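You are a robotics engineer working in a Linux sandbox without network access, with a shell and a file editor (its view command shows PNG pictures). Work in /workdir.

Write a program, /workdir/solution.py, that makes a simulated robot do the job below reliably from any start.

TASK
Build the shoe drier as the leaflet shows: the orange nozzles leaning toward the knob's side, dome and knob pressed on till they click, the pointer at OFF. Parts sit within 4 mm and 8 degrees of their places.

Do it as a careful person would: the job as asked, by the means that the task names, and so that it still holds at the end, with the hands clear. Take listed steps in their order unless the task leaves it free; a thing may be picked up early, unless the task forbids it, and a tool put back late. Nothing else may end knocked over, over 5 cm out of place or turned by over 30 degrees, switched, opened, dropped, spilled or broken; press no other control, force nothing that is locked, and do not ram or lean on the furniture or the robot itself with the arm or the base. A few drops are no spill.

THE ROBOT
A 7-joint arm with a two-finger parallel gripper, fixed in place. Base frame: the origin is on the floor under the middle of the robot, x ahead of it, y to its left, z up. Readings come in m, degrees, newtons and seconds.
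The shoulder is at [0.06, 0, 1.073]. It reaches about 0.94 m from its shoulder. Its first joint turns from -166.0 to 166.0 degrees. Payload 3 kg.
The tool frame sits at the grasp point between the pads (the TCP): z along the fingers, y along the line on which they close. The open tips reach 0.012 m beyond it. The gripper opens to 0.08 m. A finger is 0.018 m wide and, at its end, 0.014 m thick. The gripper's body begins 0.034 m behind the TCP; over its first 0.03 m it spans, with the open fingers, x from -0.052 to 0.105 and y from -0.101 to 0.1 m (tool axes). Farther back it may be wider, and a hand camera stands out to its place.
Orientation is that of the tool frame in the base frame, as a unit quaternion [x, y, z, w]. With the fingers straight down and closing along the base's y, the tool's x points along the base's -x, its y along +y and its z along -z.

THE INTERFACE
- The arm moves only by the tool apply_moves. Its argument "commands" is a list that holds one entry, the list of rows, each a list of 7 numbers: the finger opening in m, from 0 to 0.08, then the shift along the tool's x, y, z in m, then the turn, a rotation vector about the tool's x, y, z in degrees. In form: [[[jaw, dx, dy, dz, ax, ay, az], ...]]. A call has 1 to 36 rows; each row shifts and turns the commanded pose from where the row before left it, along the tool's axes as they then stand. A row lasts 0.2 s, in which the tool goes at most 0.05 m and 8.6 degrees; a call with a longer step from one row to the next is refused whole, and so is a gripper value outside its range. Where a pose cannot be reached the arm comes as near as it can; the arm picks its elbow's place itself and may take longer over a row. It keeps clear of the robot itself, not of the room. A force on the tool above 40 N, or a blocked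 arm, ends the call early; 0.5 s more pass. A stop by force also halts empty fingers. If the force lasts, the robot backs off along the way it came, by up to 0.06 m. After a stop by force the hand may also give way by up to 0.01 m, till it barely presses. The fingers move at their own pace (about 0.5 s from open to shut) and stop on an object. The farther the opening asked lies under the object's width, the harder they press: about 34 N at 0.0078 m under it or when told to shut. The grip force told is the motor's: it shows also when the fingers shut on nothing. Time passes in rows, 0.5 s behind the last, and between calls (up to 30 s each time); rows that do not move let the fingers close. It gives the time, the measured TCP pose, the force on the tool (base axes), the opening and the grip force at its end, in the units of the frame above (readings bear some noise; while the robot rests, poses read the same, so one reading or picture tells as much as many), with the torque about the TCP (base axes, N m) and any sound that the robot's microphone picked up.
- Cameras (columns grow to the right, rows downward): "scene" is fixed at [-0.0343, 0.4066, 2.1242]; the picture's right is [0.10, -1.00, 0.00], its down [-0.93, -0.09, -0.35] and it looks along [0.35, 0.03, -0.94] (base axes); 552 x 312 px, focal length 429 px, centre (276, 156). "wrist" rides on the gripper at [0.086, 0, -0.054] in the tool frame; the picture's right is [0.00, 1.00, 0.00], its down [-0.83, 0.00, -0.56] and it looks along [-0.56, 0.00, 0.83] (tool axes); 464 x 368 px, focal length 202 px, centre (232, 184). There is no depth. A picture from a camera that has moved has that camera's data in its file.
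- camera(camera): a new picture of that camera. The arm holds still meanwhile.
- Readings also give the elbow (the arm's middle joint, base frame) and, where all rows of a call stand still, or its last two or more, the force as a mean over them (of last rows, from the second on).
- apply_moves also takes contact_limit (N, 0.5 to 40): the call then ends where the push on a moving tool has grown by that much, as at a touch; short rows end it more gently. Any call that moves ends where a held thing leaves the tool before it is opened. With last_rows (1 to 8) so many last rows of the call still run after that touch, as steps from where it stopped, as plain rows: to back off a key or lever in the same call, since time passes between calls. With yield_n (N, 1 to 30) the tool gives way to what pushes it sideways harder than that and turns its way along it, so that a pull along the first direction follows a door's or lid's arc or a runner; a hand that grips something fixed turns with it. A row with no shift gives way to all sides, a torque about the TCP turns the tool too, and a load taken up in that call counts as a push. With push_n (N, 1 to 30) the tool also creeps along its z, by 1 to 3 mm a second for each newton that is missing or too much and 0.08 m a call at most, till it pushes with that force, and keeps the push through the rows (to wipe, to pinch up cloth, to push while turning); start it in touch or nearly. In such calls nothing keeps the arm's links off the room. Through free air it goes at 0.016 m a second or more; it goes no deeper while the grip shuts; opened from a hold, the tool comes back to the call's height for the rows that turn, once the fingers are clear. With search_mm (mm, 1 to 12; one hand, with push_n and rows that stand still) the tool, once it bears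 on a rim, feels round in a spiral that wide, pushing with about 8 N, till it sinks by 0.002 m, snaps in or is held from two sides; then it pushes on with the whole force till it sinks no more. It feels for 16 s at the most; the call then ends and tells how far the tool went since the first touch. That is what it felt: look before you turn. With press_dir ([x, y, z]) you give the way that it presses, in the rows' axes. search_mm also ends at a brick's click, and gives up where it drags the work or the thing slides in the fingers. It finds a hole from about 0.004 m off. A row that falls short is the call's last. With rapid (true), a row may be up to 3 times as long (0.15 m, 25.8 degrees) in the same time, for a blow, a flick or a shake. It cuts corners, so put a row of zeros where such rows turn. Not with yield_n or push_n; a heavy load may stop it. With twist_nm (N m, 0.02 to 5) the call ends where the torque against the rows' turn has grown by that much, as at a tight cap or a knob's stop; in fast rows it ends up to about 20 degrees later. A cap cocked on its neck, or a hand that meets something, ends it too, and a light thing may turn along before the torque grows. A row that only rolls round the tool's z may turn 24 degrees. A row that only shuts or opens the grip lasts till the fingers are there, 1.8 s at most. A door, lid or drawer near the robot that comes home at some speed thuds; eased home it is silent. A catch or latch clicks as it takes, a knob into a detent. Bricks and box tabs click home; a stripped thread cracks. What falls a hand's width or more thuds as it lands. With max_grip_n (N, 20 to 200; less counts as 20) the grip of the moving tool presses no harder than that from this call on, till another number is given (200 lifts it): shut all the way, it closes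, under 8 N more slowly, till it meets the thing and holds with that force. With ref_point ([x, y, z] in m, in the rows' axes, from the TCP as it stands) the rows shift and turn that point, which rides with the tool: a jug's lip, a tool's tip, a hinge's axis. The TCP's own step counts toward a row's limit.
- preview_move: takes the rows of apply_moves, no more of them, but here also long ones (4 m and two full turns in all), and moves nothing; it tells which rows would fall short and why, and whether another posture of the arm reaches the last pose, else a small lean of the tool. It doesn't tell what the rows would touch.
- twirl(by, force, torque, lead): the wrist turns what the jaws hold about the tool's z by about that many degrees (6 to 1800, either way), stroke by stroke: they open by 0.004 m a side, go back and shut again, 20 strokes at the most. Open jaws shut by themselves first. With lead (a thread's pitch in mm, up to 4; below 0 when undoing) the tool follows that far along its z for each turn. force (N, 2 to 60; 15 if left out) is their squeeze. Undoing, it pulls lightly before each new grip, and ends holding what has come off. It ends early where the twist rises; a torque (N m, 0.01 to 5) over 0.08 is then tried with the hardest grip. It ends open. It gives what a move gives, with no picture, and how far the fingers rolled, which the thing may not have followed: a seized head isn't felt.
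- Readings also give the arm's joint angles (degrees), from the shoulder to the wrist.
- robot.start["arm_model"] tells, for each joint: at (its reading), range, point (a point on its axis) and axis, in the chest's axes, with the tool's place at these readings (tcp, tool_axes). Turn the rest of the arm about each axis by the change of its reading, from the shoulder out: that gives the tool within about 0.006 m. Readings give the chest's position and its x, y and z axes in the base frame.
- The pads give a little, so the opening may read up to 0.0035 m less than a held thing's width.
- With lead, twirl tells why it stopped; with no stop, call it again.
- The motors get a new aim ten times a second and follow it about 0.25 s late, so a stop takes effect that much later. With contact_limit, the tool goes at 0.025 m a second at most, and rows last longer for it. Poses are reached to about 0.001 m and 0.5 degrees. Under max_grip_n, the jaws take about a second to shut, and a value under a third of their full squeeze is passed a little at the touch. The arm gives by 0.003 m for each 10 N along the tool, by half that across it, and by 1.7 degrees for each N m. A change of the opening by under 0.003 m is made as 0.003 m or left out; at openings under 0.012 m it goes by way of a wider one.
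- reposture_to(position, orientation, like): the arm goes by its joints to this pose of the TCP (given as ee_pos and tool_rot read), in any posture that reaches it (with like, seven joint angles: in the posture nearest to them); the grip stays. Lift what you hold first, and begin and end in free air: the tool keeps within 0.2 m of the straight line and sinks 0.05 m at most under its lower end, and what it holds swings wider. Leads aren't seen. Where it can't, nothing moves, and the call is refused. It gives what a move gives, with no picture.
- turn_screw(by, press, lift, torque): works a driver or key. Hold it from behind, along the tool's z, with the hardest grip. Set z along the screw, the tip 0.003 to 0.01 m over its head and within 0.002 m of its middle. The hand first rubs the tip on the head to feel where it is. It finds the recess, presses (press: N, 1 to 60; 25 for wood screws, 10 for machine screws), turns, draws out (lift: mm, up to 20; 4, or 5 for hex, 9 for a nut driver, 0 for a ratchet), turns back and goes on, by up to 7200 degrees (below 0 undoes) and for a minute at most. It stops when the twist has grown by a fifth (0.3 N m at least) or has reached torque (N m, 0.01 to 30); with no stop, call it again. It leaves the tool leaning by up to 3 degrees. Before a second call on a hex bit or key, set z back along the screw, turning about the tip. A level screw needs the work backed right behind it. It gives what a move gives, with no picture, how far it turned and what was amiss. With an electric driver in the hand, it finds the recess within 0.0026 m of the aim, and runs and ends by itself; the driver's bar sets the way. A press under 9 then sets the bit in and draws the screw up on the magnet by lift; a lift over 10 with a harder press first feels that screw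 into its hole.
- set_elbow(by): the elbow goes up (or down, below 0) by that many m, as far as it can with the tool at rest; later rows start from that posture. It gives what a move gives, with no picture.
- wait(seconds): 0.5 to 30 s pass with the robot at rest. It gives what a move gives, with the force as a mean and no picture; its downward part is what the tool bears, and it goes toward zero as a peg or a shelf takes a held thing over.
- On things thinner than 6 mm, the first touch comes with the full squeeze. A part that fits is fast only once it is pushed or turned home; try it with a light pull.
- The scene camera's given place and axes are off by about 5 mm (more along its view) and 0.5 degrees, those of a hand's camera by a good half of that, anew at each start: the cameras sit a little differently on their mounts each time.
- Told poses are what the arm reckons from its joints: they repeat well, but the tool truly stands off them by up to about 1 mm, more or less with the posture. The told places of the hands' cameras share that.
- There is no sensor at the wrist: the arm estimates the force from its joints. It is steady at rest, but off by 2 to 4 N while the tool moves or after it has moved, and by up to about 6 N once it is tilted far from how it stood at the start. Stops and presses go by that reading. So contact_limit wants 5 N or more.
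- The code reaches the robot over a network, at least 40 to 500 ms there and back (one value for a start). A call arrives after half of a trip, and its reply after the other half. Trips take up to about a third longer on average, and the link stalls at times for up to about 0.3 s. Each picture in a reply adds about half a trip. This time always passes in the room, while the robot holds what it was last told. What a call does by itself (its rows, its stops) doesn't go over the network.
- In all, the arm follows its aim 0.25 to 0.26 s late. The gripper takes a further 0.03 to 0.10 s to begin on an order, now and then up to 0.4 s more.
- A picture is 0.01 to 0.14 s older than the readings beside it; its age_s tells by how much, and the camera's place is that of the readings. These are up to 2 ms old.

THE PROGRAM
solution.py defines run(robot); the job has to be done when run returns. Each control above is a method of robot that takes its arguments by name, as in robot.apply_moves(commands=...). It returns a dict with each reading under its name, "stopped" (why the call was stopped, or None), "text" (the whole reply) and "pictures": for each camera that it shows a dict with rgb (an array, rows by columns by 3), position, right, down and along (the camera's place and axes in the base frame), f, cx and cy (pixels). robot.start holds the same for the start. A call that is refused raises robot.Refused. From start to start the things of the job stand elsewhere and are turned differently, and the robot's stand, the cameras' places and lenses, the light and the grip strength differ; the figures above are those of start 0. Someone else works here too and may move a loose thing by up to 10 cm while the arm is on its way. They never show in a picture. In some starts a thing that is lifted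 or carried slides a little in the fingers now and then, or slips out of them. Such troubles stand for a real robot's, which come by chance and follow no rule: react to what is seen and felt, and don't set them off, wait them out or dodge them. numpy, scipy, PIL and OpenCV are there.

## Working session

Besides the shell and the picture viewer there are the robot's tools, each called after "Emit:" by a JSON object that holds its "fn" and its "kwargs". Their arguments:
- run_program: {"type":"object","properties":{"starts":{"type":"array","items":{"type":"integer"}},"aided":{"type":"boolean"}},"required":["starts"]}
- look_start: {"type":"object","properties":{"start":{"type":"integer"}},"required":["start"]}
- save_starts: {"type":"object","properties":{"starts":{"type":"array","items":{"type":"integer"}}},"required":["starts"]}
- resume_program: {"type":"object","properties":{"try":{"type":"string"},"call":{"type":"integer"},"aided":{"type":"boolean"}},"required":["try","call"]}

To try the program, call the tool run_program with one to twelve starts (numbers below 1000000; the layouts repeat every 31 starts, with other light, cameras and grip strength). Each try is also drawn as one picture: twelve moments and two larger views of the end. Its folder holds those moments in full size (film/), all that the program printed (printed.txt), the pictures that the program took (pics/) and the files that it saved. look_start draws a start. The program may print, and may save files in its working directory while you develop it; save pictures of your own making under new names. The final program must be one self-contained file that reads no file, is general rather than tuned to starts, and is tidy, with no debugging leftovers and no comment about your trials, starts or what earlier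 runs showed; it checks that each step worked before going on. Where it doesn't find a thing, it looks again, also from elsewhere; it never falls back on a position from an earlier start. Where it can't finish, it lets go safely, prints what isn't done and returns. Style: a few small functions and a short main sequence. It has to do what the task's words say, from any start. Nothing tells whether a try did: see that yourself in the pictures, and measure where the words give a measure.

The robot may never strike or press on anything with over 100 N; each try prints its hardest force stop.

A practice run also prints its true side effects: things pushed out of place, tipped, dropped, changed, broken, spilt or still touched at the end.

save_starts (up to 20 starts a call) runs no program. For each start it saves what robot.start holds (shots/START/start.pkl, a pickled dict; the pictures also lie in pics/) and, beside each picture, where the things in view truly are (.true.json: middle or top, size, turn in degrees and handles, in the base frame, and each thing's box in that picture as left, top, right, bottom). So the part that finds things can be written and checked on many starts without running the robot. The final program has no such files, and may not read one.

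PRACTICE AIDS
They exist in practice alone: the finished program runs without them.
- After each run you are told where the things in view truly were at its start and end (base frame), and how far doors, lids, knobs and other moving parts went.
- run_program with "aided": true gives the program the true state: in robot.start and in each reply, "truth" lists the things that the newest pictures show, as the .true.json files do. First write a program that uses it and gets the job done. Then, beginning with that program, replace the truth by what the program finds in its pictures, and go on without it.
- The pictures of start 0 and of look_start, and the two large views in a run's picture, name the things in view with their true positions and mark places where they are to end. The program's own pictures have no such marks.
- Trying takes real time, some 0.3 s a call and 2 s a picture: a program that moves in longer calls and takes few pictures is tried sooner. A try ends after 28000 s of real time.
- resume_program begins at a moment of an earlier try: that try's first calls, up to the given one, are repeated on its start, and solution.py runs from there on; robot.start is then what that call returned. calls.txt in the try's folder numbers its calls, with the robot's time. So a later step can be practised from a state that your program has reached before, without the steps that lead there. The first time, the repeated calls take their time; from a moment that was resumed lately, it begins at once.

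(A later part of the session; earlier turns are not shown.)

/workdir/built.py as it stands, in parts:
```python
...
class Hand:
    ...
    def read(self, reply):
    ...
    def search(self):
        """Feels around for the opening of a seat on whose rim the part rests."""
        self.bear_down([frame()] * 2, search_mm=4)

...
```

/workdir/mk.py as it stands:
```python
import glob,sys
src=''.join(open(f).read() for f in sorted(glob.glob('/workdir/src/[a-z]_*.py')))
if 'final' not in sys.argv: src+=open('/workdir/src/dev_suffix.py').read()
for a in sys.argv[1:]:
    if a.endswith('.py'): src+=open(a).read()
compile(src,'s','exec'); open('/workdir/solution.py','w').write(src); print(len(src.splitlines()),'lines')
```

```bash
    spare, first, last = max(ways, key=lambda way: way[0], default=(-1, None, None))
    if spare < -0.008:
        raise Trouble("there is no clear way for the arm")
    return first, last


''')
cut('d_plan.py','    push: float = 10','CROSSWISE =','''    leeway: float = 0.016  # what the fingers open beyond its width
    pushes: tuple = ()  # the forces with which a push fit is pressed home
    clicks: bool = False


ALL_ROUND = range(0, 360, 15)
FIRM = (28, 33)
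HANDLING = {
    "plug": Handling(1, 0.0275, [([0], 0.035, 0)], 0.012, pushes=FIRM),
    "dome": Handling(1, 0.026, [([0], 0.0512, 0)], 0.012, pushes=FIRM, clicks=True),
    "knob": Handling(360, 0.017, [(ALL_ROUND, 0.0288, 0)], 0.010, pushes=FIRM, clicks=True),
    "collar": Handling(180, 0.023, [([90], 0.0402, 0), ([0], 0.0482, 0.5)], 0.0235, leeway=0.009),
    "long duct": Handling(180, 0.143, [([90], 0.026, 0), ([0], 0.034, 1)], 0.0235),
    "short duct": Handling(180, 0.085, [([0], 0.018, 0), ([90], 0.024, 2)], 0.023),
    "shoe nozzle": Handling(360, 0.042, [([90, 270], 0.0344, 0)], 0.0216),
    "glove nozzle": Handling(180, 0.052, [([0], 0.0202, 0), ([90], 0.0498, 4)], 0.018),
}
''')
sub('d_plan.py','''    width: float = None

''','''    width: float = None
    seat: Seat = None

''')
cut('d_plan.py','def best_move(part','def twin','''def best_move(part, goal, room):
    return best_moves(part, [goal], room)[0]


''')
cut('d_plan.py','@dataclass(eq=False)\nclass Seat','AWKWARD = 4.5','')
cut('d_plan.py','def easiest_move','def awkward_parts','''def easiest_move(seat, things):
    parts = [part for part in loose(things, [seat.kind]) if not part.fallen]
    move = least(best_move(part, things[0].pose @ seat.place, Room(things, part)) for part in parts)
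    return replace(move, seat=seat)


''')
cut('d_plan.py','def free_spots',None,'''def free_spots(things, bare, count=4):
    """The roomiest of the bare places of the table, now and once the drier is built."""
    skin = np.vstack([carry(thing.pose, thing.shape.skin[::4]) for thing in things + assembly(things[0].pose, SEATS)])
    space = np.min([cKDTree(skin[skin[:, 2] > TABLE + height, :2]).query(bare[:, :2])[0] / need
                    for height, need in ((-1, 0.08), (0.06, 0.15), (0.12, 0.2))], axis=0)
    for _ in range(count):
        spot = bare[space.argmax()]
        space[np.linalg.norm(bare - spot, axis=1) < 0.08] = 0
        yield spot


def move_aside(part, things, bare, goal=None, later_room=None):
    """The best move of the part to a free spot, from which it may later have to go on to a goal."""
    places = [upright(*spot, bearing_of(spot) + turn) for spot in free_spots(without(things, part), bare)
              for turn in range(0, HANDLING[part.kind].symmetry, 90)]
    moves = best_moves(part, places, Room(things, part), crosswise=True)
    for move in moves:
        if later_room and np.isfinite(move.strain):
            move.strain += 0.5 * best_move(Thing(part.kind, move.goal), goal, later_room).strain
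    return least(moves)


def clearing_move(seats, things, bare):
    """A move that makes an awkward part easier to take: of the part itself, or of a neighbour in its way."""
    for part, goal, later_room in awkward_parts(seats, things):
        moves = [move_aside(part, things, bare, goal, later_room)]
        if moves[0].strain > 2 * AWKWARD:
            for other in sorted(loose(things), key=lambda thing: np.linalg.norm(thing.middle - part.middle))[1:4]:
                moves.append(move_aside(other, things, bare))
                moves[-1].strain += 2 + move_aside(part, without(things, other), bare, goal, later_room).strain
        if least(moves):
            return least(moves)
    return Move()


def bed_of(part):
    """The frame on the table under a fallen part's foot, with its x toward the part's top."""
    return upright(*part.pose[:2, 3], TABLE, np.degrees(np.arctan2(part.pose[1, 2], part.pose[0, 2])))


def fallen_moves(part, room, along, ways, goals):
    """Moves of a fallen part to the goals, gripped so far along it in one of the ways (heading, lean)."""
    skin = carry(inverse(bed_of(part)) @ part.pose, part.shape.skin)
    section = skin[abs(skin[:, 0] - along) < 0.006]
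    centre = np.maximum((section.min(axis=0) + section.max(axis=0)) / 2, (along, -1, 0.0175))
    poses = inverse(part.pose) @ bed_of(part) @ np.array([tool_pose(centre, *way) for way in ways])
    width = np.ptp(section[:, 1])
    opening = width + HANDLING[part.kind].leeway
    strains = room.strain(part.pose @ poses, opening) + room.strain(np.array(goals)[:, None] @ poses, opening)
    return [Move(row.min(), part, goal, poses[row.argmin()], poses[row.argmin()], width)
            for goal, row in zip(goals, strains)]


def righting_move(part, things, bare):
    """A move that stands a fallen part up, or else lays it where that can be done, its top toward the robot.
    A squat part is let go while it still leans, and rocks onto its foot."""
    room, spots = Room(things, part), list(free_spots(without(things, part), bare))
    length, tilt = part.shape.vertices[:, 2].max(), np.degrees(np.arccos(part.pose[2, 2]))

    def goals(rise, yaws):
        pose = frame(turn=(0, -rise, 0)) @ inverse(bed_of(part)) @ part.pose
        return [Thing(part.kind, upright(0, 0, 0, bearing_of(spot) + yaw) @ pose).resting(spot)
                for spot in spots for yaw in yaws]

    ways = [(0, lean) for lean in (-40, -45, -50)]
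    rise = tilt - 22 * (length < 0.04)
    move = least(fallen_moves(part, room, length - min(0.3 * length, 0.018), ways, goals(rise, range(-90, 91, 30))))
    if move.strain < 60:
        return move
    ways = list(itertools.product((0, 180), range(-36, 19, 9)))
    return least(fallen_moves(part, room, length / 2, ways, goals(0, (150, 180, 210))))
''')
sub('d_plan.py','''    @property
    def opening(self):''','''    def __bool__(self):
        return bool(np.isfinite(self.strain))

    @property
    def opening(self):''')
sub('d_plan.py','if later_room and np.isfinite(move.strain):','if later_room and move:')
E
cat > src/e_hand.py <<'E'


# ---------------------------------------------------------------- the hand

class Hand:
    """The arm with its gripper and its camera. A part that it holds moves along in the model."""

    def __init__(self, robot):
        self.robot, self.camera = robot, Camera()
        self.opening, self.part, self.grip, self.clicked = 0.08, None, None, False
        self.read(robot.start)

    def read(self, reply):
        self.pose = frame(reply["ee_pos"])
        self.pose[:3, :3] = Rotation.from_quat(reply["tool_rot"]).as_matrix()
        self.joints, self.width, self.stopped = reply["joint angles"], reply["grip_width"], reply["stopped"]
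        self.clicked |= any(sound in str(reply.get("heard")) for sound in ("snap", "click"))
        if self.part:
            self.part.pose = self.pose @ self.grip
            if self.width < 0.008 or "left the tool" in str(self.stopped):
                kind, self.part = self.part.kind, None
                raise Trouble(f"the {kind} slipped out of the fingers")

    def send(self, steps, **options):
        rows = [[float(value) for value in (self.opening, *step[:3, 3], *turn_of(step))] for step in steps]
        for first in range(0, len(rows), 36):
            self.read(self.robot.apply_moves(commands=[rows[first:first + 36]], **options))
            if self.stopped:
                break

    def steps(self, goal, stride):
        whole = inverse(self.pose) @ goal
        count = 1 + int(max(np.linalg.norm(whole[:3, 3]) / stride, np.linalg.norm(turn_of(whole)) / 7))
        poses = between(self.pose, goal, count)
        return list(inverse(np.array([self.pose, *poses[:-1]])) @ poses)

    def move(self, goal):
        """Goes straight to the goal through free air, downward only slowly, and comes to rest."""
        stride = 0.03 if goal[2, 3] > self.pose[2, 3] + 0.05 else 0.011
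        self.send(self.steps(goal, stride) + [frame()])
        if self.stopped:
            raise Trouble("the arm was stopped on its way")

    def rise(self):
        self.move(raised(self.pose, HOVER))

    def swing(self, goal):
        """Goes to the goal by turning all joints evenly."""
        end = joints_for(goal[None])[0]
        way = np.linspace(self.joints, end, 2 + int(abs(end - self.joints)[:6].max() / 40))[1:]
        for joints, tool in zip(way, link_poses(way)[6]):
            self.read(self.robot.reposture_to(position=tool[:3, 3].tolist(), like=joints.tolist(),
                                              orientation=Rotation.from_matrix(tool[:3, :3]).as_quat().tolist()))
            if self.stopped:
                raise Trouble("the arm was stopped on its way")

    def travel(self, goal, things):
        """Goes up, over the things and down to the goal. The empty hand keeps above the tallest loose part."""
        balls, height = hand_balls(max(self.width, self.opening)), max(self.pose[2, 3], goal[2, 3])
        if self.part:
            balls = np.vstack([balls, part_balls(self.part, self.grip)])
        else:
            height = max(height, TABLE + 0.2)
        first, last = route(Room(things, self.part), self.pose, goal, balls, height)
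        if not close(first, self.pose, 0.002, 1):
            self.move(first)
        self.swing(last)
        self.move(goal)

    def feel(self, goal, force=7, stride=0.003):
        """Goes toward the goal until something resists with this force; tells whether it did."""
        self.send(self.steps(goal, stride), contact_limit=force)
        return bool(self.stopped)

    def bear_down(self, steps, **options):
        self.send(steps, push_n=9, press_dir=(-self.pose[2, :3]).tolist(), **options)

    def wriggle(self):
        """Bears down while twisting and rocking the part a little about its foot, which frees it if it is wedged."""
        turns = [sign * np.array(turn) for turn in ((0, 0, 1), (0.7, 0, 0), (0, 0.7, 0), (0, 0, 1))
                 for sign in (1, 1, -1, -1, -1, -1, 1, 1)]
        self.bear_down([self.grip @ frame(turn=turn) @ inverse(self.grip) for turn in turns])

    def search(self):
        """Feels around for the opening of a seat on whose rim the part rests."""
        self.bear_down([frame()] * 2, search_mm=4)

    def hold(self, part, pose):
        self.part, self.grip, part.pose = part, inverse(self.pose) @ pose, pose

    def clasp(self, part, width):
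        """Shuts the fingers on a part of this width."""
        self.opening = 0
        self.send([frame()] * 2)
        if not 0.65 * width < self.width < width + 0.005:
            raise Trouble(f"the {part.kind} is not rightly between the fingers")
        self.hold(part, part.pose)

    def release(self, opening):
        self.part, self.opening = None, opening
        self.send([frame()] * 3)

    def look(self):
        return View(self.robot.camera(camera="wrist")["pictures"]["wrist"], self.camera, self.pose, self.width)
E
cat > src/f_task.py <<'E'


# ---------------------------------------------------------------- the job

SEARCH_ORDER = ["shoe nozzle", "glove nozzle", "plug", "long duct", "collar", "short duct", "dome", "knob"]
LOW_PARTS = ["plug", "dome", "knob", "collar"]


def survey_poses(place, shift, low):
    """Poses that show the table around this place from the front, from behind and from above."""
    bearing, reach = bearing_of(place), min(reach_of(place), 0.72)
    front = [bearing + shift + turn for turn in (-32, 3, 38)]
    behind = [bearing + shift + turn for turn in (35, 12, -10, -30)]
    return ([tool_pose(around_robot(way, 0.53, 1.16), way, -10) for way in front]
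            + [tool_pose(around_robot(way, 0.76, 1.14), way + 180, -15) for way in behind]
            + [tool_pose(around_robot(bearing, reach, low), bearing + turn) for turn in (90, -90)])


class Job:
    """What is known of the table, and the steps of the work."""

    def __init__(self, robot):
        self.robot, self.hand = robot, Hand(robot)
        self.home, self.things, self.bare, self.way_back = self.hand.pose, [], None, None
        self.surveys, self.clearings, self.looked_ahead, self.close_ups = 0, 0, False, []

    @property
    def base(self):
        return self.things[0]

    # ------------------------------------------------------------ looking

    def look_around(self, place):
        """Pictures of the table around this place, from other poses each time."""
        tall = any(thing.seat and thing.kind == "long duct" for thing in self.things)
        views, self.close_ups = self.close_ups, []
        for pose in survey_poses(place, (0, 8, -8, 20, -20)[self.surveys % 5], 1.08 if tall else 1.03):
            self.hand.travel(pose, self.things)
            views.append(self.hand.look())
        self.surveys += 1
        self.hand.camera.table_colour = table_colour(views, table_grid(place, 0.3, 0.01))
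        return views

    def survey(self):
        """Finds the base with the parts that sit on it, the leaflet and the loose parts."""
        if self.things:
            place = self.base.middle
        else:
            self.go_home()
            place = rough_base_place(View(self.robot.camera(camera="scene")["pictures"]["scene"], Camera()))
        views, seats = self.look_around(place), [thing.seat for thing in self.things if thing.seat]
        base, *parts = drier = assembly(find_base(views, place, seats), seats)
        for view in views:
            view.refresh()
        things = [base] + [part for part in parts if not refuted(part, best_views(views, part.middle, 5), drier)]
        things += find_leaflet(views, things)
        votes = Votes(views, base.middle, 0.7, things)
        for kind in SEARCH_ORDER:
            count = sum(seat.kind == kind for seat in empty_seats(things))
            things += find_parts(votes, kind, count, things, fallen_too=self.surveys > 1) if count else []
        self.things, self.bare, self.looked_ahead = things, votes.bare_places(things), False

    def inspect(self, part, turns=(0,)):
        """Looks closely at a loose part, which may be off by one of these turns, and corrects its pose."""
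        view = self.hand.look()
        score, seen = settle(part.kind, [part.spun(turn) for turn in turns], [view], without(self.things, part))
        if score < 0.3:
            self.close_ups = [view]
            raise Trouble(f"the {part.kind} is not where it was")
        part.pose = twin(part.kind, seen.resting(np.r_[seen.middle[:2], TABLE]), part.pose)

    def measure_grip(self, view):
        """Corrects the pose of the part in the hand, where it may have slid or turned."""
        hand, part = self.hand, self.hand.part
        trial = functools.partial(best_fit, part.kind, views=[view], others=without(self.things, part),
                                  slack=IN_HAND, axes=frame(hand.pose[:3, 3]))
        score, pose = trial([part.pose])
        if score < 0.45 or not close(pose, part.pose, 0.0025, 4):
            starts = [part.pose @ upright(0, 0, 0, turn) for turn in (-60, -30, 30, 60)]
            starts += [raised(hand.pose @ frame(turn=(0, swing, 0)) @ hand.grip, -drop)
                       for swing in (-16, -8, 0, 8, 16) for drop in (0, 0.004, 0.008, 0.012)]
            other_score, other_pose = trial(starts)
            pose = trial([other_pose if other_score > score + 0.03 else pose])[1]
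        hand.hold(part, pose)

    def measure_base(self, view):
        """The base's pose as this view gives it. The model takes over its place on the table."""
        score, pose = best_fit("base", [self.base.pose], [view], self.things[1:], UNDER_HAND)
        if score < 0.4:
            raise Trouble("the base is not where it was")
        self.base.pose = upright(*pose[:2, 3], TABLE, yaw_of(pose))
        for thing in self.things:
            if thing.seat:
                thing.pose = self.base.pose @ thing.seat.place
        return pose

    def measure_seat(self, view, base, seat):
        """The seat's pose in the base's frame; that of a nozzle leans with the duct under it."""
        if "nozzle" not in seat.kind:
            return seat.place
        duct = min((thing for thing in self.things if thing.seat and "duct" in thing.kind),
                   key=lambda thing: np.linalg.norm(thing.seat.place[:2, 3] - seat.place[:2, 3]))
        score, pose = best_fit(duct.kind, [base @ duct.seat.place], [view], without(self.things, duct), IN_SOCKET)
        if score < 0.3:
            raise Trouble(f"the {duct.kind} does not stand in its socket")
        return inverse(base) @ pose @ inverse(duct.seat.place) @ seat.place

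    def sits(self, part, seat):
        """Looks how the part stands on its seat, and tells whether it is home."""
        view, entry = self.hand.look(), HANDLING[part.kind].entry
        goal = twin(part.kind, self.measure_base(view) @ seat.place, part.pose)
        starts = [raised(goal, height) for height in np.arange(0, entry + 0.003, 0.005)]
        score, part.pose = best_fit(part.kind, starts, [view], without(self.things, part), ON_SEAT)
        if score < 0.25:
            raise Trouble(f"the {part.kind} is not to be seen on its seat")
        return close(twin(part.kind, part.pose, goal), goal, 0.0035, 6)

    # ------------------------------------------------------------ handling

    def tool_for(self, goal, move, height=0.0):
        """Where the tool has to be for the part in the hand to stand so high over the goal."""
        like = move.goal @ move.leave @ self.hand.grip
        return raised(twin(move.part.kind, goal, like), height) @ inverse(self.hand.grip)

    def approach(self, move):
        """Brings the open hand over the part; tells whether that stands as the move expects."""
        part, before = move.part, move.part.pose
        self.hand.opening = move.opening
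        self.hand.travel(raised(part.pose @ move.take, HOVER), self.things)
        self.inspect(part, ANY_YAW if HANDLING[part.kind].symmetry == 180 or part.fallen else (0,))
        return close(part.pose, before, 0.006, 10)

    def take(self, move):
        """Lowers the fingers around the part, grips it and lifts it."""
        hand, part = self.hand, move.part
        hand.move(raised(part.pose @ move.take, 0.035))
        if hand.feel(part.pose @ move.take, 8, 0.005):
            raise Trouble(f"the fingers met something on their way to the {part.kind}")
        self.inspect(part)
        if not close(hand.pose, part.pose @ move.take, 0.005, 12):
            raise Trouble(f"the {part.kind} has moved")
        hand.move(part.pose @ move.take)
        hand.clasp(part, move.width)
        self.way_back = replace(move, goal=part.pose, leave=move.take)
        hand.rise()

    def set_down(self, move):
        """Leaves the part in the hand on the table, at the move's goal."""
        hand, part = self.hand, move.part
        hand.travel(self.tool_for(move.goal, move, HOVER), self.things)
        self.measure_grip(hand.look())
        goal = move.goal @ upright(0, 0, 0, yaw_of(inverse(move.goal) @ part.pose))
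        hand.move(self.tool_for(goal, move, 0.02))
        hand.feel(self.tool_for(goal, move, -0.008))
        hand.release(move.opening)
        if not part.fallen:
            part.pose = upright(*part.pose[:2, 3], TABLE, yaw_of(part.pose))
        hand.rise()
        self.inspect(part, ANY_YAW)

    def line_up(self, move):
        """Brings the part in the hand just over its seat, by sight; gives the seat's pose."""
        hand, seat, place = self.hand, move.seat, None
        hand.travel(self.tool_for(self.base.pose @ seat.place, move, 0.055), self.things)
        for _ in range(4):
            view = hand.look()
            base = self.measure_base(view)
            self.measure_grip(view)
            place = self.measure_seat(view, base, seat) if place is None else place
            tool = self.tool_for(base @ place, move, HANDLING[seat.kind].entry + 0.006)
            settled = close(tool, hand.pose, 0.002, 2)
            hand.move(tool)
            if settled:
                break
        return base @ place

    def insert(self, move, goal, wedged):
        """Lowers the part into its seat and presses a push fit home; tells whether it is past the rim."""
        hand, handling = self.hand, HANDLING[move.part.kind]
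        rim = handling.entry - 0.004

        def gap():
            return 0 if hand.clicked else move.part.pose[2, 3] - goal[2, 3]

        for way_in in (lambda: hand.feel(self.tool_for(goal, move, -0.005)), hand.wriggle, hand.search):
            way_in()
            for force in handling.pushes:
                hand.feel(raised(hand.pose, -gap() - 0.004 - force * 0.0004), force, 0.0015)
                if hand.clicked or gap() > rim or (gap() < 0.002 and not handling.clicks):
                    break
            if gap() < (0.002 if wedged else rim):
                break
        return gap() < rim

    def mount(self, move):
        """Puts the part in the hand on its seat. Once past the rim it is let go, so that it can settle;
        if it is not home then, it is gripped again and worked in."""
        hand, part, entered = self.hand, move.part, False
        hand.clicked = False
        for _ in range(4):
            goal = goal if entered else self.line_up(move)
            entered = self.insert(move, goal, wedged=entered)
            if not entered:
                hand.feel(raised(hand.pose, 0.025), stride=0.002)
                continue
            self.way_back = None
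            hand.release(move.opening)
            if self.sits(part, move.seat) and (hand.clicked or not HANDLING[part.kind].clicks):
                part.pose, part.seat = self.base.pose @ move.seat.place, move.seat
                return hand.rise()
            hand.feel(part.pose @ inverse(hand.grip))
            hand.clasp(part, move.width)
        raise Trouble(f"the {part.kind} does not go home")

    # ------------------------------------------------------------ the course of the work

    def next_move(self):
        """Stands up what has fallen, and sets aside what would be hard to take, before the next seat is filled.
        It looks through all later steps once, before the first tall part goes up."""
        things, seats = self.things, empty_seats(self.things)
        move = least(righting_move(part, things, self.bare) for part in loose(things) if part.fallen)
        if not move and self.clearings < 10:
            far = not self.looked_ahead and seats[0].kind not in LOW_PARTS
            move = clearing_move(seats if far else seats[:1], things, self.bare)
            self.looked_ahead |= far and not move
            self.clearings += bool(move)
        move = move or easiest_move(seats[0], things)
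        if not move:
            raise Trouble(f"no {seats[0].kind} was found that can be taken")
        return move

    def build(self):
        """Makes move after move until all seats are filled."""
        for _ in range(40):
            if empty_seats(self.things):
                move = self.next_move()
                if self.approach(move):
                    self.take(move)
                    self.mount(move) if move.seat else self.set_down(move)

    def back_off(self):
        """Puts back what the hand holds, or else leaves it where it is borne, and lifts the open hand."""
        hand, way_back, self.way_back = self.hand, self.way_back, None
        if hand.part and way_back and not hand.feel(raised(hand.pose, 0.03)):
            return self.set_down(way_back)
        if hand.part:
            hand.feel(raised(hand.pose, TABLE - 0.01 - hand.part.corners[:, 2].min()), stride=0.005)
        hand.release(min(0.08, max(hand.opening, hand.width + 0.01)))
        if hand.pose[2, 3] < self.home[2, 3]:
            hand.rise()

    def go_home(self):
        if not close(self.hand.pose, self.home, 0.01, 5):
            self.hand.travel(self.home, self.things)


def attempt(robot, *steps):
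    """Takes the steps until one fails; tells whether none did."""
    try:
        for step in steps:
            step()
    except (Trouble, robot.Refused) as trouble:
        print("Trouble:", trouble)
        return False
    return True


def run(robot):
    job = Job(robot)
    for rounds in range(8):
        steps = [job.back_off] * (rounds > 0) + [job.survey, job.build, job.survey]
        if attempt(robot, *steps) and not empty_seats(job.things):
            break
    any(attempt(robot, job.back_off, job.go_home) for _ in range(3))
    missing = [seat.kind for seat in empty_seats(job.things)]
    print("Not mounted: " + ", ".join(missing) if missing else "The shoe drier is built.")
E
python - <<'E'
from ed import *
sub('f_task.py','LOW_PARTS = [','ANY_YAW = (0, -30, 30, -60, 60, 90)\nLOW_PARTS = [')
cut('dev_suffix.py',"wrap(Job, 'take'","QUIET = [0]",'''wrap(Job, 'approach', lambda s, r, m: f'{r} strain {m.strain:.1f} lean {np.degrees(np.arcsin((m.part.pose@m.take)[2,0])):.0f} w {m.width:.4f}' + (' FALLEN' if m.part.fallen else ''))
wrap(Job, 'insert', lambda s, r, m, g: f'{r} clicked {s.hand.clicked} {dd(g, twin(m.part.kind, m.part.pose, g))}')
wrap(Job, 'sits', lambda s, r, p, seat: f'{r} {dd(s.base.pose@seat.place, twin(p.kind, p.pose, s.base.pose@seat.place))}')
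for n in ('mount', 'inspect', 'line_up', 'set_down', 'back_off', 'take', 'next_move'): wrap(Job, n)
for n in ('wriggle', 'search'): wrap(Hand, n)
''')
cut('dev_suffix.py',"_fit, _agree = fit","_settle = settle",'''_best, _agree = best_fit, agreement
def best_fit(kind, poses, *a, **k):
    r = _best(kind, poses, *a, **k)
    if QUIET[0] < 3: say('     fit', kind, dd(poses[0], r[1]), 'a%.2f' % r[0])
    return r
''')
sub('dev_suffix.py',"if hasattr(x, 'kind') or getattr(x, 'part', None)), '')","if hasattr(x, 'kind') or getattr(x, 'part', None) is not None), '')")
sub('dev_suffix.py',"            if name == 'camera':","            if name == 'camera' and k['camera'] == 'scene': say(f'   #{s.n} scene')\n            elif name == 'camera':")
sub('dev_suffix.py',"rep['text'][-420:].replace('\\n', '|') if 'search_mm' in k else ''","rep['text'].split('\\n')[-1][:200] if 'search_mm' in k else ''")
E
cat > t_plan2.py <<'E'
from dev import *
import time
from util import truth
m=build('abcdef')
def layout(l):
    T=[]
    for st in (l,l+31,l+62):
        try: T.append({'truth':truth(st)})
        except Exception: pass
    for st,f in surveys().items():
        if st%31==l: T+=pickle.load(open(f,'rb'))
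    T=true_things(m,T); T.sort(key=lambda t:t.kind!='base'); return T
def bare_of(T):
    grid=m.table_grid(T[0].pose[:3,3],.7,.016); among=m.Delaunay(np.vstack([t.corners[:,:2] for t in T]))
    return grid[(among.find_simplex(grid[...,:2])>=0)&(abs(m.reach_of(grid)-.57)<.16)]
class FakeHand(m.Hand):
    def __init__(s): s.pose=m.tool_pose(np.array([.387,.1375,1.1]),0); s.part=None; s.width=s.opening=.05; s.notes=''
    def move(s,g): s.pose=g
    def swing(s,g): s.pose=g
    def go(s,g,T):
        try: s.travel(g,T)
        except m.Trouble: s.notes+=' NOWAY'+('c' if s.part else 'e'); s.pose=g
def play(T,line):
    job=m.Job.__new__(m.Job); job.things=T; job.bare=bare_of(T); job.clearings=0; job.looked_ahead=False; h=FakeHand()
    def tl(mv): 
        l=np.degrees(np.arcsin((mv.part.pose@mv.take)[2,0])); return f'{mv.strain:.0f}'+(f'/{l:.0f}' if abs(l)>12 else '')
    for _ in range(40):
        if not m.empty_seats(T): break
        try: mv=job.next_move()
        except m.Trouble as e: return line+' TROUBLE '+str(e)
        p=mv.part
        if not mv.seat: line+=f' [{"F " if p.fallen else ""}{p.kind} {tl(mv)} w{mv.width*1000:.0f}]'
        elif mv.strain>3: line+=f' {p.kind}:{tl(mv)}'
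        h.width=h.opening=mv.opening; h.go(m.raised(p.pose@mv.take,m.HOVER),T)
        h.hold(p,m.raised(p.pose,m.HOVER)); h.width=mv.width; h.opening=0
        h.go(m.raised(mv.goal@mv.leave,.055 if mv.seat else m.HOVER),T); h.part=None
        p.pose,p.seat=mv.goal,mv.seat
        if not p.fallen and not p.seat: p.pose=m.upright(*p.pose[:2,3],m.TABLE,m.yaw_of(p.pose))
        line+=h.notes; h.notes=''
    for sh in (0,8,-8,20,-20):
        for pose in m.survey_poses(T[0].middle,sh,1.08): h.go(pose,T)
    h.go(FakeHand().pose,T)
    return line+h.notes
def one(l):
    t0=time.time(); T=layout(l)
    return play(T,f'{l} n{len(T)}')+f' t{time.time()-t0:.0f}'
if __name__=='__main__':
    import multiprocessing as mp
    with mp.Pool(2) as p:
        for l in p.imap(one,[int(a) for a in sys.argv[1:]] or range(31)): print(l,flush=True)
E
export OMP_NUM_THREADS=1 OPENBLAS_NUM_THREADS=1; python mk.py && time python t_plan2.py
```

```text
1474 lines
0 n15 [short duct 2 w18] [short duct 4/21 w24] short duct:6 glove nozzle:4 t13
1 n15 [short duct 12/33 w25] short duct:3 t15
2 n15 [long duct 12 w26] [collar 10/30 w50] [short duct 6 w24] short duct:6 glove nozzle:3 t24
3 n15 [collar 6/12 w50] [long duct 7/33 w26] [short duct 4/21 w24] t15
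4 n15 [long duct 6/33 w26] t10
5 n15 [short duct 11/45 w18] long duct:3/-18 shoe nozzle:3/22 t11
6 n15 [short duct 6/24 w18] long duct:4/22 t9
7 n15 t8
8 n15 [long duct 6/-24 w34] t11
9 n15 t8
10 n15 t8
11 n15 [long duct 8/24 w36] [short duct 2 w18] t16
12 n15 [collar 11/33 w50] t18
13 n15 collar:3 short duct:7 glove nozzle:5 t8
14 n15 collar:5/18 long duct:3/18 t7
15 n15 [short duct 4 w18] t10
16 n15 t8
17 n15 t8
18 n15 long duct:4/22 t8
19 n15 [shoe nozzle 6/24 w34] t9
20 n15 t7
21 n15 [short duct 2 w18] t12
22 n14 [knob 6/30 w29] t11
23 n14 [knob 6/12 w29] [short duct 3 w18] short duct:5 short duct:4 glove nozzle:6 glove nozzle:5 t12
24 n14 collar:5/22 t6
25 n14 [long duct 8/33 w34] t8
26 n14 [short duct 2 w18] t10
27 n14 [knob 6/30 w29] [short duct 11/36 w25] t15
28 n14 t6
29 n14 [long duct 17/48 w36] t10
30 n14 t6
real	2m46.127s
user	5m26.563s
sys	0m0.413s
```

```bash
cd /workdir && cat > lg.py <<'E'
"""lg.py RUNPREFIX : short digest of the logs"""
import sys,glob,re
for f in sorted(glob.glob(f'/workdir/runs/{sys.argv[1]}*/log.txt')):
    out=[]; cur=''; lows=[]; aside=[]
    L=open(f).read().split('\n')
    for i,l in enumerate(L):
        s=l.strip()
        if s.startswith('> approach'): cur=s[11:]
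        if s.startswith('> set_down'): aside.append(s[11:])
        if s.startswith('!!') and not L[i-1].strip().startswith('!!'): out.append(f'[{i}] '+s)
        if s.startswith('TRUTH') and 'd9.000' not in s and not ('held' in s and int(re.search(r'tilt (\d+)',s)[1])<8): out.append(f'[{i}] '+s[:120])
        if s.startswith(('REFUSED','Traceback','end')): out.append(f'[{i}] '+s[:170])
        if 'MULTI' in s: out.append(f'[{i}] {cur} '+s)
        if s.startswith(('= insert False','= sits False','= approach False')) or 'FALLEN' in s: out.append(f'[{i}] {cur} '+s[:75])
        if s.startswith(('> wriggle','> search')): out.append(f'[{i}] {cur} '+s)
        if s.startswith('= insert True') and cur in('dome','knob') and 'clicked False' in s: out.append(f'[{i}] {cur} NOCLICK '+s[:70])
        if s.startswith('#') and re.search('passed its limit|blocked|short|could not|thud|pop|crack',s): out.append(f'[{i}] {cur} '+s[:230])
        a=re.search(r' a(0\.\d\d)',s)
        if a and float(a[1])<.42: lows.append(f'{i}:{s.split(" d[")[0].split(" a0")[0]} {a[1]}')
    print('==',f.split('/')[-2],'aside:',','.join(aside)); print('\n'.join('  '+o for o in out[:int(sys.argv[2]) if len(sys.argv)>2 else 25]))
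    if lows: print('  low:',', '.join(lows[:10]))
E
python mk.py
```

```text
1474 lines
```

Emit:
{"fn": "run_program", "kwargs": {"starts": [11,12,17,2,23,29], "aided": true}}

```text
start 11: the program ran to its end; ended at 855 s after 430 calls; force stops 0; side effects: none; picture: runs/017_start11/film.png
truly, at the start (base frame, m): drier base middle [0.534, 0.385, 0.779], turned -44.0 degrees; cedar plug middle [0.361, 0.553, 0.755], turned 103.0 degrees; drip collar middle [0.253, 0.626, 0.751], turned -47.0 degrees; long air duct middle [0.535, 0.712, 0.82], turned -130.0 degrees; shoe nozzle middle [0.674, 0.243, 0.771], turned -62.0 degrees; short air duct middle [0.711, 0.17, 0.79], turned -74.0 degrees; glove nozzle middle [0.638, 0.124, 0.775], turned 128.0 degrees; drip collar middle [0.385, 0.725, 0.751], turned 155.0 degrees; long air duct middle [0.223, 0.482, 0.82], turned 102.0 degrees; shoe nozzle middle [0.81, 0.077, 0.771], turned 88.0 degrees; short air duct middle [0.764, 0.232, 0.79], turned -19.0 degrees; glove nozzle middle [0.691, 0.048, 0.775], turned -86.0 degrees; vent dome middle [0.353, 0.276, 0.758], turned -173.0 degrees; timer knob middle [0.454, 0.19, 0.75], turned 15.0 degrees
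truly, at the end (base frame, m): drier base middle [0.533, 0.385, 0.779], turned -44.0 degrees; drip collar middle [0.515, 0.451, 0.806], turned 135.0 degrees; long air duct middle [0.6, 0.367, 0.875], turned 136.0 degrees; shoe nozzle middle [0.592, 0.359, 0.964], turned -46.0 degrees; short air duct middle [0.409, 0.429, 0.845], turned 136.0 degrees; glove nozzle middle [0.581, 0.261, 0.912], turned -45.0 degrees; drip collar middle [0.601, 0.367, 0.806], turned -45.0 degrees; long air duct middle [0.515, 0.451, 0.875], turned -45.0 degrees; shoe nozzle middle [0.507, 0.443, 0.964], turned -44.0 degrees; short air duct middle [0.581, 0.261, 0.845], turned 135.0 degrees; glove nozzle middle [0.409, 0.429, 0.912], turned 136.0 degrees; vent dome middle [0.465, 0.379, 0.814], turned 0.0 degrees; timer knob middle [0.529, 0.316, 0.807], turned -43.0 degrees
Trouble: the plug is not where it was
The shoe drier is built.

start 12: the program ran to its end; ended at 852 s after 450 calls; force stops 0; side effects: none; picture: runs/017_start12/film.png
truly, at the start (base frame, m): drier base middle [0.496, 0.525, 0.779], turned -44.0 degrees; cedar plug middle [0.359, 0.44, 0.755], turned 148.0 degrees; drip collar middle [0.579, 0.708, 0.751], turned 22.0 degrees; long air duct middle [0.317, 0.622, 0.82], turned 141.0 degrees; shoe nozzle middle [0.699, 0.363, 0.771], turned 60.0 degrees; short air duct middle [0.71, 0.479, 0.79], turned -80.0 degrees; glove nozzle middle [0.677, 0.261, 0.775], turned -139.0 degrees; drip collar middle [0.207, 0.773, 0.751], turned -80.0 degrees; long air duct middle [0.336, 0.688, 0.82], turned -170.0 degrees; shoe nozzle middle [0.743, 0.159, 0.771], turned -100.0 degrees; short air duct middle [0.772, 0.28, 0.79], turned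 -49.0 degrees; glove nozzle middle [0.653, 0.126, 0.775], turned 180.0 degrees; vent dome middle [0.184, 0.622, 0.758], turned 52.0 degrees; timer knob middle [0.468, 0.326, 0.75], turned -150.0 degrees
truly, at the end (base frame, m): drier base middle [0.496, 0.525, 0.779], turned -45.0 degrees; drip collar middle [0.563, 0.507, 0.806], turned -45.0 degrees; long air duct middle [0.562, 0.507, 0.875], turned -46.0 degrees; shoe nozzle middle [0.468, 0.583, 0.964], turned -45.0 degrees; short air duct middle [0.542, 0.402, 0.845], turned -45.0 degrees; glove nozzle middle [0.371, 0.57, 0.912], turned 139.0 degrees; drip collar middle [0.477, 0.592, 0.806], turned 136.0 degrees; long air duct middle [0.477, 0.591, 0.875], turned 134.0 degrees; shoe nozzle middle [0.554, 0.499, 0.964], turned -45.0 degrees; short air duct middle [0.372, 0.57, 0.845], turned 137.0 degrees; glove nozzle middle [0.542, 0.402, 0.912], turned 135.0 degrees; vent dome middle [0.427, 0.52, 0.814], turned 158.0 degrees; timer knob middle [0.491, 0.456, 0.807], turned -46.0 degrees
Trouble: it found no way there; nothing moved
The shoe drier is built.

start 17: the program ran to its end; ended at 1076 s after 560 calls; force stops 0; side effects: none; picture: runs/017_start17/film.png
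truly, at the start (base frame, m): drier base middle [0.387, 0.516, 0.779], turned -48.0 degrees; cedar plug middle [0.23, 0.452, 0.755], turned 33.0 degrees; drip collar middle [0.216, 0.675, 0.751], turned -40.0 degrees; long air duct middle [0.227, 0.806, 0.82], turned -68.0 degrees; shoe nozzle middle [0.604, 0.266, 0.771], turned -143.0 degrees; short air duct middle [0.602, 0.425, 0.79], turned -43.0 degrees; glove nozzle middle [0.387, 0.157, 0.775], turned 45.0 degrees; drip collar middle [0.094, 0.773, 0.751], turned -7.0 degrees; long air duct middle [0.044, 0.619, 0.82], turned 76.0 degrees; shoe nozzle middle [0.684, 0.221, 0.771], turned 4.0 degrees; short air duct middle [0.54, 0.31, 0.79], turned -83.0 degrees; glove nozzle middle [0.546, 0.103, 0.775], turned -149.0 degrees; vent dome middle [0.099, 0.527, 0.758], turned 28.0 degrees; timer knob middle [0.305, 0.254, 0.75], turned 74.0 degrees
truly, at the end (base frame, m): drier base middle [0.386, 0.516, 0.779], turned -48.0 degrees; drip collar middle [0.452, 0.495, 0.806], turned -48.0 degrees; long air duct middle [0.452, 0.494, 0.875], turned 133.0 degrees; shoe nozzle middle [0.604, 0.266, 0.771], turned -143.0 degrees; short air duct middle [0.602, 0.425, 0.79], turned -43.0 degrees; glove nozzle middle [0.387, 0.157, 0.775], turned 45.0 degrees; drip collar middle [0.372, 0.584, 0.806], turned -48.0 degrees; long air duct middle [0.371, 0.583, 0.875], turned -48.0 degrees; shoe nozzle middle [0.734, 0.242, 0.766], turned -129.0 degrees; short air duct middle [0.54, 0.31, 0.79], turned -83.0 degrees; glove nozzle middle [0.546, 0.103, 0.775], turned -149.0 degrees; vent dome middle [0.318, 0.514, 0.814], turned 128.0 degrees; timer knob middle [0.378, 0.448, 0.807], turned -47.0 degrees
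Trouble: the shoe nozzle slipped out of the fingers
Trouble: the shoe nozzle is not where it was
Trouble: the shoe nozzle is not where it was
Trouble: the shoe nozzle is not where it was
Trouble: the shoe nozzle is not where it was
Trouble: the shoe nozzle is not where it was
Trouble: the shoe nozzle is not where it was
Trouble: the shoe nozzle is not where it was
Not mounted: shoe nozzle, shoe nozzle, short duct, short duct, glove nozzle, glove nozzle

start 2: the program ran to its end; ended at 665 s after 277 calls; force stops 0; side effects: none; picture: runs/017_start2/film.png
truly, at the start (base frame, m): drier base middle [0.493, 0.55, 0.779], turned 57.0 degrees; cedar plug middle [0.29, 0.432, 0.755], turned 58.0 degrees; drip collar middle [0.32, 0.834, 0.751], turned 98.0 degrees; long air duct middle [0.284, 0.64, 0.82], turned -98.0 degrees; shoe nozzle middle [0.392, 0.324, 0.771], turned -159.0 degrees; short air duct middle [0.661, 0.333, 0.79], turned -15.0 degrees; glove nozzle middle [0.544, 0.32, 0.775], turned -51.0 degrees; drip collar middle [0.088, 0.703, 0.751], turned -36.0 degrees; long air duct middle [0.384, 0.684, 0.82], turned -158.0 degrees; shoe nozzle middle [0.601, 0.404, 0.771], turned 108.0 degrees; short air duct middle [0.694, 0.524, 0.79], turned -48.0 degrees; glove nozzle middle [0.64, 0.269, 0.775], turned -104.0 degrees; vent dome middle [0.21, 0.559, 0.758], turned -95.0 degrees; timer knob middle [0.491, 0.25, 0.75], turned 108.0 degrees
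truly, at the end (base frame, m): drier base middle [0.493, 0.55, 0.779], turned 57.0 degrees; cedar plug middle [0.513, 0.484, 0.811], turned -69.0 degrees; drip collar middle [0.32, 0.834, 0.751], turned 98.0 degrees; long air duct middle [0.284, 0.64, 0.82], turned -98.0 degrees; shoe nozzle middle [0.392, 0.324, 0.771], turned -159.0 degrees; short air duct middle [0.661, 0.333, 0.79], turned -15.0 degrees; glove nozzle middle [0.544, 0.32, 0.775], turned -51.0 degrees; drip collar middle [0.088, 0.703, 0.751], turned -36.0 degrees; long air duct middle [0.384, 0.684, 0.82], turned -158.0 degrees; shoe nozzle middle [0.601, 0.404, 0.771], turned 108.0 degrees; short air duct middle [0.694, 0.524, 0.79], turned -48.0 degrees; glove nozzle middle [0.64, 0.269, 0.775], turned -104.0 degrees; vent dome middle [0.21, 0.559, 0.758], turned -95.0 degrees; timer knob middle [0.491, 0.25, 0.75], turned 108.0 degrees
Trouble: the base is not where it was
Trouble: no plug was found that can be taken
Trouble: no plug was found that can be taken
Trouble: no plug was found that can be taken
Trouble: no plug was found that can be taken
Trouble: no plug was found that can be taken
Trouble: no plug was found that can be taken
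Trouble: no plug was found that can be taken
Not mounted: plug, dome, knob, collar, collar, long duct, long duct, shoe nozzle, shoe nozzle, short duct, short duct, glove nozzle, glove nozzle

start 23: the program ran to its end; ended at 748 s after 439 calls; force stops 0; side effects: none; picture: runs/017_start23/film.png
truly, at the start (base frame, m): drier base middle [0.631, 0.491, 0.779], turned 133.0 degrees; cedar plug middle [0.402, 0.749, 0.755], turned -87.0 degrees; drip collar middle [0.23, 0.526, 0.751], turned -27.0 degrees; long air duct middle [0.353, 0.797, 0.82], turned -30.0 degrees; shoe nozzle middle [0.594, 0.326, 0.771], turned -150.0 degrees; short air duct middle [0.776, 0.318, 0.79], turned -61.0 degrees; glove nozzle middle [0.565, 0.141, 0.775], turned 119.0 degrees; drip collar middle [0.254, 0.706, 0.751], turned 153.0 degrees; long air duct middle [0.478, 0.326, 0.82], turned -59.0 degrees; shoe nozzle middle [0.701, 0.249, 0.771], turned -124.0 degrees; short air duct middle [0.771, 0.206, 0.79], turned -29.0 degrees; glove nozzle middle [0.666, 0.17, 0.775], turned 74.0 degrees; vent dome middle [0.334, 0.376, 0.758], turned -25.0 degrees; timer knob middle [0.512, 0.364, 0.75], turned -40.0 degrees
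truly, at the end (base frame, m): drier base middle [0.63, 0.491, 0.779], turned 133.0 degrees; drip collar middle [0.564, 0.512, 0.806], turned -48.0 degrees; long air duct middle [0.565, 0.512, 0.875], turned -47.0 degrees; shoe nozzle middle [0.655, 0.432, 0.964], turned 133.0 degrees; short air duct middle [0.752, 0.44, 0.845], turned 132.0 degrees; glove nozzle middle [0.752, 0.44, 0.912], turned -47.0 degrees; drip collar middle [0.646, 0.424, 0.806], turned 133.0 degrees; long air duct middle [0.646, 0.424, 0.875], turned -47.0 degrees; shoe nozzle middle [0.573, 0.52, 0.964], turned 132.0 degrees; short air duct middle [0.59, 0.616, 0.845], turned 133.0 degrees; glove nozzle middle [0.589, 0.616, 0.912], turned 132.0 degrees; vent dome middle [0.699, 0.493, 0.814], turned -157.0 degrees; timer knob middle [0.638, 0.559, 0.807], turned 133.0 degrees
Trouble: the collar slipped out of the fingers
The shoe drier is built.

start 29: the program ran to its end; ended at 1023 s after 540 calls; force stops 1, the hardest at 53 N; side effects: gd paddle0 on the floor; picture: runs/017_start29/film.png
truly, at the start (base frame, m): drier base middle [0.457, 0.477, 0.779], turned -39.0 degrees; cedar plug middle [0.557, 0.635, 0.755], turned 99.0 degrees; drip collar middle [0.215, 0.586, 0.751], turned 9.0 degrees; long air duct middle [0.501, 0.684, 0.82], turned -180.0 degrees; shoe nozzle middle [0.655, 0.269, 0.771], turned 172.0 degrees; short air duct middle [0.766, 0.386, 0.79], turned -23.0 degrees; glove nozzle middle [0.611, 0.205, 0.775], turned 166.0 degrees; drip collar middle [0.09, 0.693, 0.751], turned -108.0 degrees; long air duct middle [0.453, 0.831, 0.82], turned 169.0 degrees; shoe nozzle middle [0.682, 0.091, 0.771], turned 106.0 degrees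; short air duct middle [0.769, 0.264, 0.79], turned -85.0 degrees; glove nozzle middle [0.552, 0.097, 0.775], turned 170.0 degrees; vent dome middle [0.368, 0.341, 0.758], turned -121.0 degrees; timer knob middle [0.483, 0.235, 0.75], turned 14.0 degrees
truly, at the end (base frame, m): drier base middle [0.457, 0.478, 0.779], turned -38.0 degrees; drip collar middle [0.526, 0.467, 0.806], turned 142.0 degrees; long air duct middle [0.082, 0.209, 0.059], turned 87.0 degrees; shoe nozzle middle [0.321, 0.318, 0.771], turned -99.0 degrees; short air duct middle [0.766, 0.386, 0.79], turned -23.0 degrees; drip collar middle [0.432, 0.541, 0.806], turned 142.0 degrees; long air duct middle [0.431, 0.542, 0.875], turned -38.0 degrees; shoe nozzle middle [0.424, 0.533, 0.964], turned -38.0 degrees; short air duct middle [0.769, 0.264, 0.79], turned -85.0 degrees; glove nozzle middle [0.552, 0.097, 0.775], turned 170.0 degrees; vent dome middle [0.39, 0.465, 0.814], turned -33.0 degrees; timer knob middle [0.461, 0.409, 0.807], turned -37.0 degrees
Trouble: it found no way there; nothing moved
Trouble: the long duct does not stand in its socket
Trouble: the arm was stopped on its way
Trouble: the shoe nozzle is not where it was
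Trouble: the long duct is not where it was
Trouble: it found no way there; nothing moved
Trouble: the long duct is not where it was
Trouble: the glove nozzle is not where it was
Not mounted: long duct, shoe nozzle, short duct, short duct, glove nozzle, glove nozzle
```

```bash
cd /workdir && python lg.py 017 22 | cut -c1-200
```

```text
== 017_start11 aside: long duct,short duct
  [38] TRUTH cedar plug [0.387, 0.624, 0.755] 102.0 tilt 0 d0.076
  [40] !! inspect the plug is not where it was
  [144] dome grip d[-2.5, 0.6, -2.1] r[-0.8, -3.8, -0.0] a0.55 MULTI
  [198] knob NOCLICK = insert True clicked False d[0.8, 0.1, 3.3] r[0.1, -0.4, 0.0]
  [752] end 855.2 real 868 cpu 96 None
  low: 39:settle plug 0.01
== 017_start12 aside: collar,collar,collar
  [222] REFUSED reposture_to it found no way there; nothing moved
  [379] long duct > wriggle
  [422] long duct > wriggle
  [430] long duct = sits False d[-1.1, -0.8, 21.3] r[-0.0, -0.0, 1.2]
  [435] long duct > wriggle
  [437] long duct > search
  [439] long duct = insert False clicked False d[0.8, -0.8, 20.0] r[-0.4, -0.5, -0.0]
  [447] long duct grip d[-4.0, -5.4, -10.8] r[-2.1, 1.3, 2.1] a0.64 MULTI
  [654] glove nozzle grip d[0.6, -0.5, -11.2] r[0.7, -0.2, -2.3] a0.50 MULTI
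  [706] glove nozzle grip d[2.2, -1.8, -4.1] r[0.1, -0.4, 0.5] a0.50 MULTI
  [718] TRUTH glove nozzle [0.535, 0.409, 0.922] 135.0 tilt 18 d0.018 held
  [721] glove nozzle = sits False d[0.4, 0.6, 4.6] r[0.0, -0.7, 1.6]
  [726] glove nozzle > wriggle
  [728] glove nozzle > search
  [734] TRUTH glove nozzle [0.538, 0.403, 0.921] 136.0 tilt 10 d0.007 held
  [737] glove nozzle = sits False d[0.1, 0.1, 8.9] r[0.1, -0.2, 1.2]
  [742] glove nozzle > wriggle
  [744] glove nozzle > search
  [801] end 852.1 real 1255 cpu 101 None
  low: 71:fit base 0.41, 720:fit glove nozzle 0.39, 736:fit glove nozzle 0.31
== 017_start17 aside: shoe nozzle,shoe nozzle,shoe nozzle,shoe nozzle
  [276] long duct > wriggle
  [278] long duct > search
  [280] long duct = insert False clicked False d[-1.1, 0.4, 20.5] r[-0.2, -0.6, 0.7]
  [302] long duct = sits False d[-1.0, -0.7, 20.9] r[-0.1, 0.1, 1.0]
  [307] long duct > wriggle
  [309] long duct > search
  [311] long duct = insert False clicked False d[0.4, -0.4, 19.5] r[-0.4, 0.2, 0.7]
  [319] long duct grip d[-5.1, -3.7, -3.2] r[-1.5, 2.2, -1.9] a0.68 MULTI
  [323] long duct grip d[-3.0, -2.6, -0.2] r[-1.0, 0.9, -0.1] a0.70 MULTI
  [327] long duct grip d[0.3, -2.2, -14.2] r[-0.7, -0.2, 0.7] a0.78 MULTI
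  [335] long duct > wriggle
  [370] long duct grip d[-3.1, -1.8, 0.1] r[-0.1, 0.3, -0.5] a0.80 MULTI
  [406] shoe nozzle #225 app t394.9 [682.4, 232.2, 1029.9] F[0.4, 0.7, -1.0] w0.0  thud stopped in row 8: the held thing left the tool; the commanded pose is now the measured one
  [407] !! line_up the shoe nozzle slipped out of the fingers
  [417] TRUTH shoe nozzle [0.75, 0.358, 0.766] -14.0 tilt 143 d0.152
  [459] !! inspect the shoe nozzle is not where it was
  [510] shoe nozzle = approach True strain 0.0 lean 0 w 0.0345 FALLEN
  [517] !! inspect the shoe nozzle is not where it was
  [570] !! inspect the shoe nozzle is not where it was
  [622] shoe nozzle = approach True strain 0.0 lean 0 w 0.0345 FALLEN
  [636] TRUTH shoe nozzle [0.73, 0.294, 0.811] 84.0 tilt 144 d0.081 held
  [637] shoe nozzle grip d[-3.9, 0.2, -11.9] r[2.3, 14.9, -0.1] a0.42 MULTI
  low: 458:settle shoe nozzle 0.22, 509:settle shoe nozzle 0.30, 516:settle shoe nozzle 0.27, 569:settle shoe nozzle 0.16, 621:settle shoe nozzle 0.35, 628:settle shoe nozzle 0.38, 645:settle shoe noz
== 017_start2 aside: 
  [71] !! sits the base is not where it was
  [108] !! next_move no plug was found that can be taken
  [145] !! next_move no plug was found that can be taken
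  [181] !! next_move no plug was found that can be taken
  [219] !! next_move no plug was found that can be taken
  [255] !! next_move no plug was found that can be taken
  [291] !! next_move no plug was found that can be taken
  [328] !! next_move no plug was found that can be taken
  [335] end 664.5 real 683 cpu 267 None
  low: 70:fit base 0.37
== 017_start23 aside: long duct,short duct
  [66] plug > wriggle
  [256] !! take the collar slipped out of the fingers
  [444] long duct > wriggle
  [530] shoe nozzle > wriggle
  [659] glove nozzle > wriggle
  [766] end 747.5 real 863 cpu 88 None
  low: 46:settle plug 0.39, 73:fit base 0.41
== 017_start29 aside: long duct,long duct,long duct,shoe nozzle,shoe nozzle,shoe nozzle
  [127] knob = approach False strain 0.5 lean 4 w 0.0288
  [275] REFUSED reposture_to it found no way there; nothing moved
  [282] long duct grip d[-0.4, -0.2, -0.2] r[0.3, 0.1, -28.4] a0.29 MULTI
  [436] long duct > wriggle
  [438] long duct > search
  [516] shoe nozzle grip d[-2.2, -3.7, -0.5] r[-4.9, 3.2, 0.8] a0.70 MULTI
  [526] shoe nozzle > wriggle
  [528] shoe nozzle > search
  [530] shoe nozzle = insert False clicked False d[-0.4, 1.2, 18.5] r[-0.1, -0.1, 0.4]
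  [537] TRUTH long air duct [0.519, 0.454, 0.91] 142.0 tilt 8 d0.014 held
  [541] !! line_up the long duct does not stand in its socket
  [547] shoe nozzle #316 app t555.9 [658.5, 257.3, 911.4] F[-1.5, 0.9, 5.9] w0.0346   stopped in row 18: the force on the tool passed its limit at 53 N (the readings are from after the stop); the comm
  [548] !! set_down the arm was stopped on its way
  [553] shoe nozzle #319 app t560.5 [658.7, 257.1, 956.4] F[-1.9, 0.3, 0.0] w0.0447  thud
  [559] TRUTH long air duct [0.647, 0.173, 0.755] 88.0 tilt 89 d0.248
  [560] TRUTH shoe nozzle [0.633, 0.075, 0.757] -92.0 tilt 89 d0.053
  [561] TRUTH glove nozzle [0.608, 0.205, 0.775] 165.0 tilt 0 d0.003
  [603] shoe nozzle = approach True strain 19.9 lean 50 w 0.0495 FALLEN
  [616] shoe nozzle #361 rep t648.2 [458.8, 208.4, 868.2] F[1.4, -0.5, -1.5] w0.0419  thud, thud, thud, thud  [24.2, 5.3, 3.9, 148.7, 119.8, 21.5, -144.9]
  [619] TRUTH long air duct [0.082, 0.209, 0.059] 87.0 tilt 90 d0.839
  [620] TRUTH shoe nozzle [0.465, 0.203, 0.825] 49.0 tilt 33 d0.208 held
  [621] TRUTH glove nozzle [-0.855, 1.171, 0.011] -93.0 tilt 94 d1.912
  low: 282:grip 0.29, 540:fit long duct 0.28, 592:fit long duct 0.20, 622:grip 0.23, 630:settle shoe nozzle 0.07, 673:fit long duct 0.19, 701:grip 0.27, 718:settle long duct 0.20, 815:settle long duct
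```

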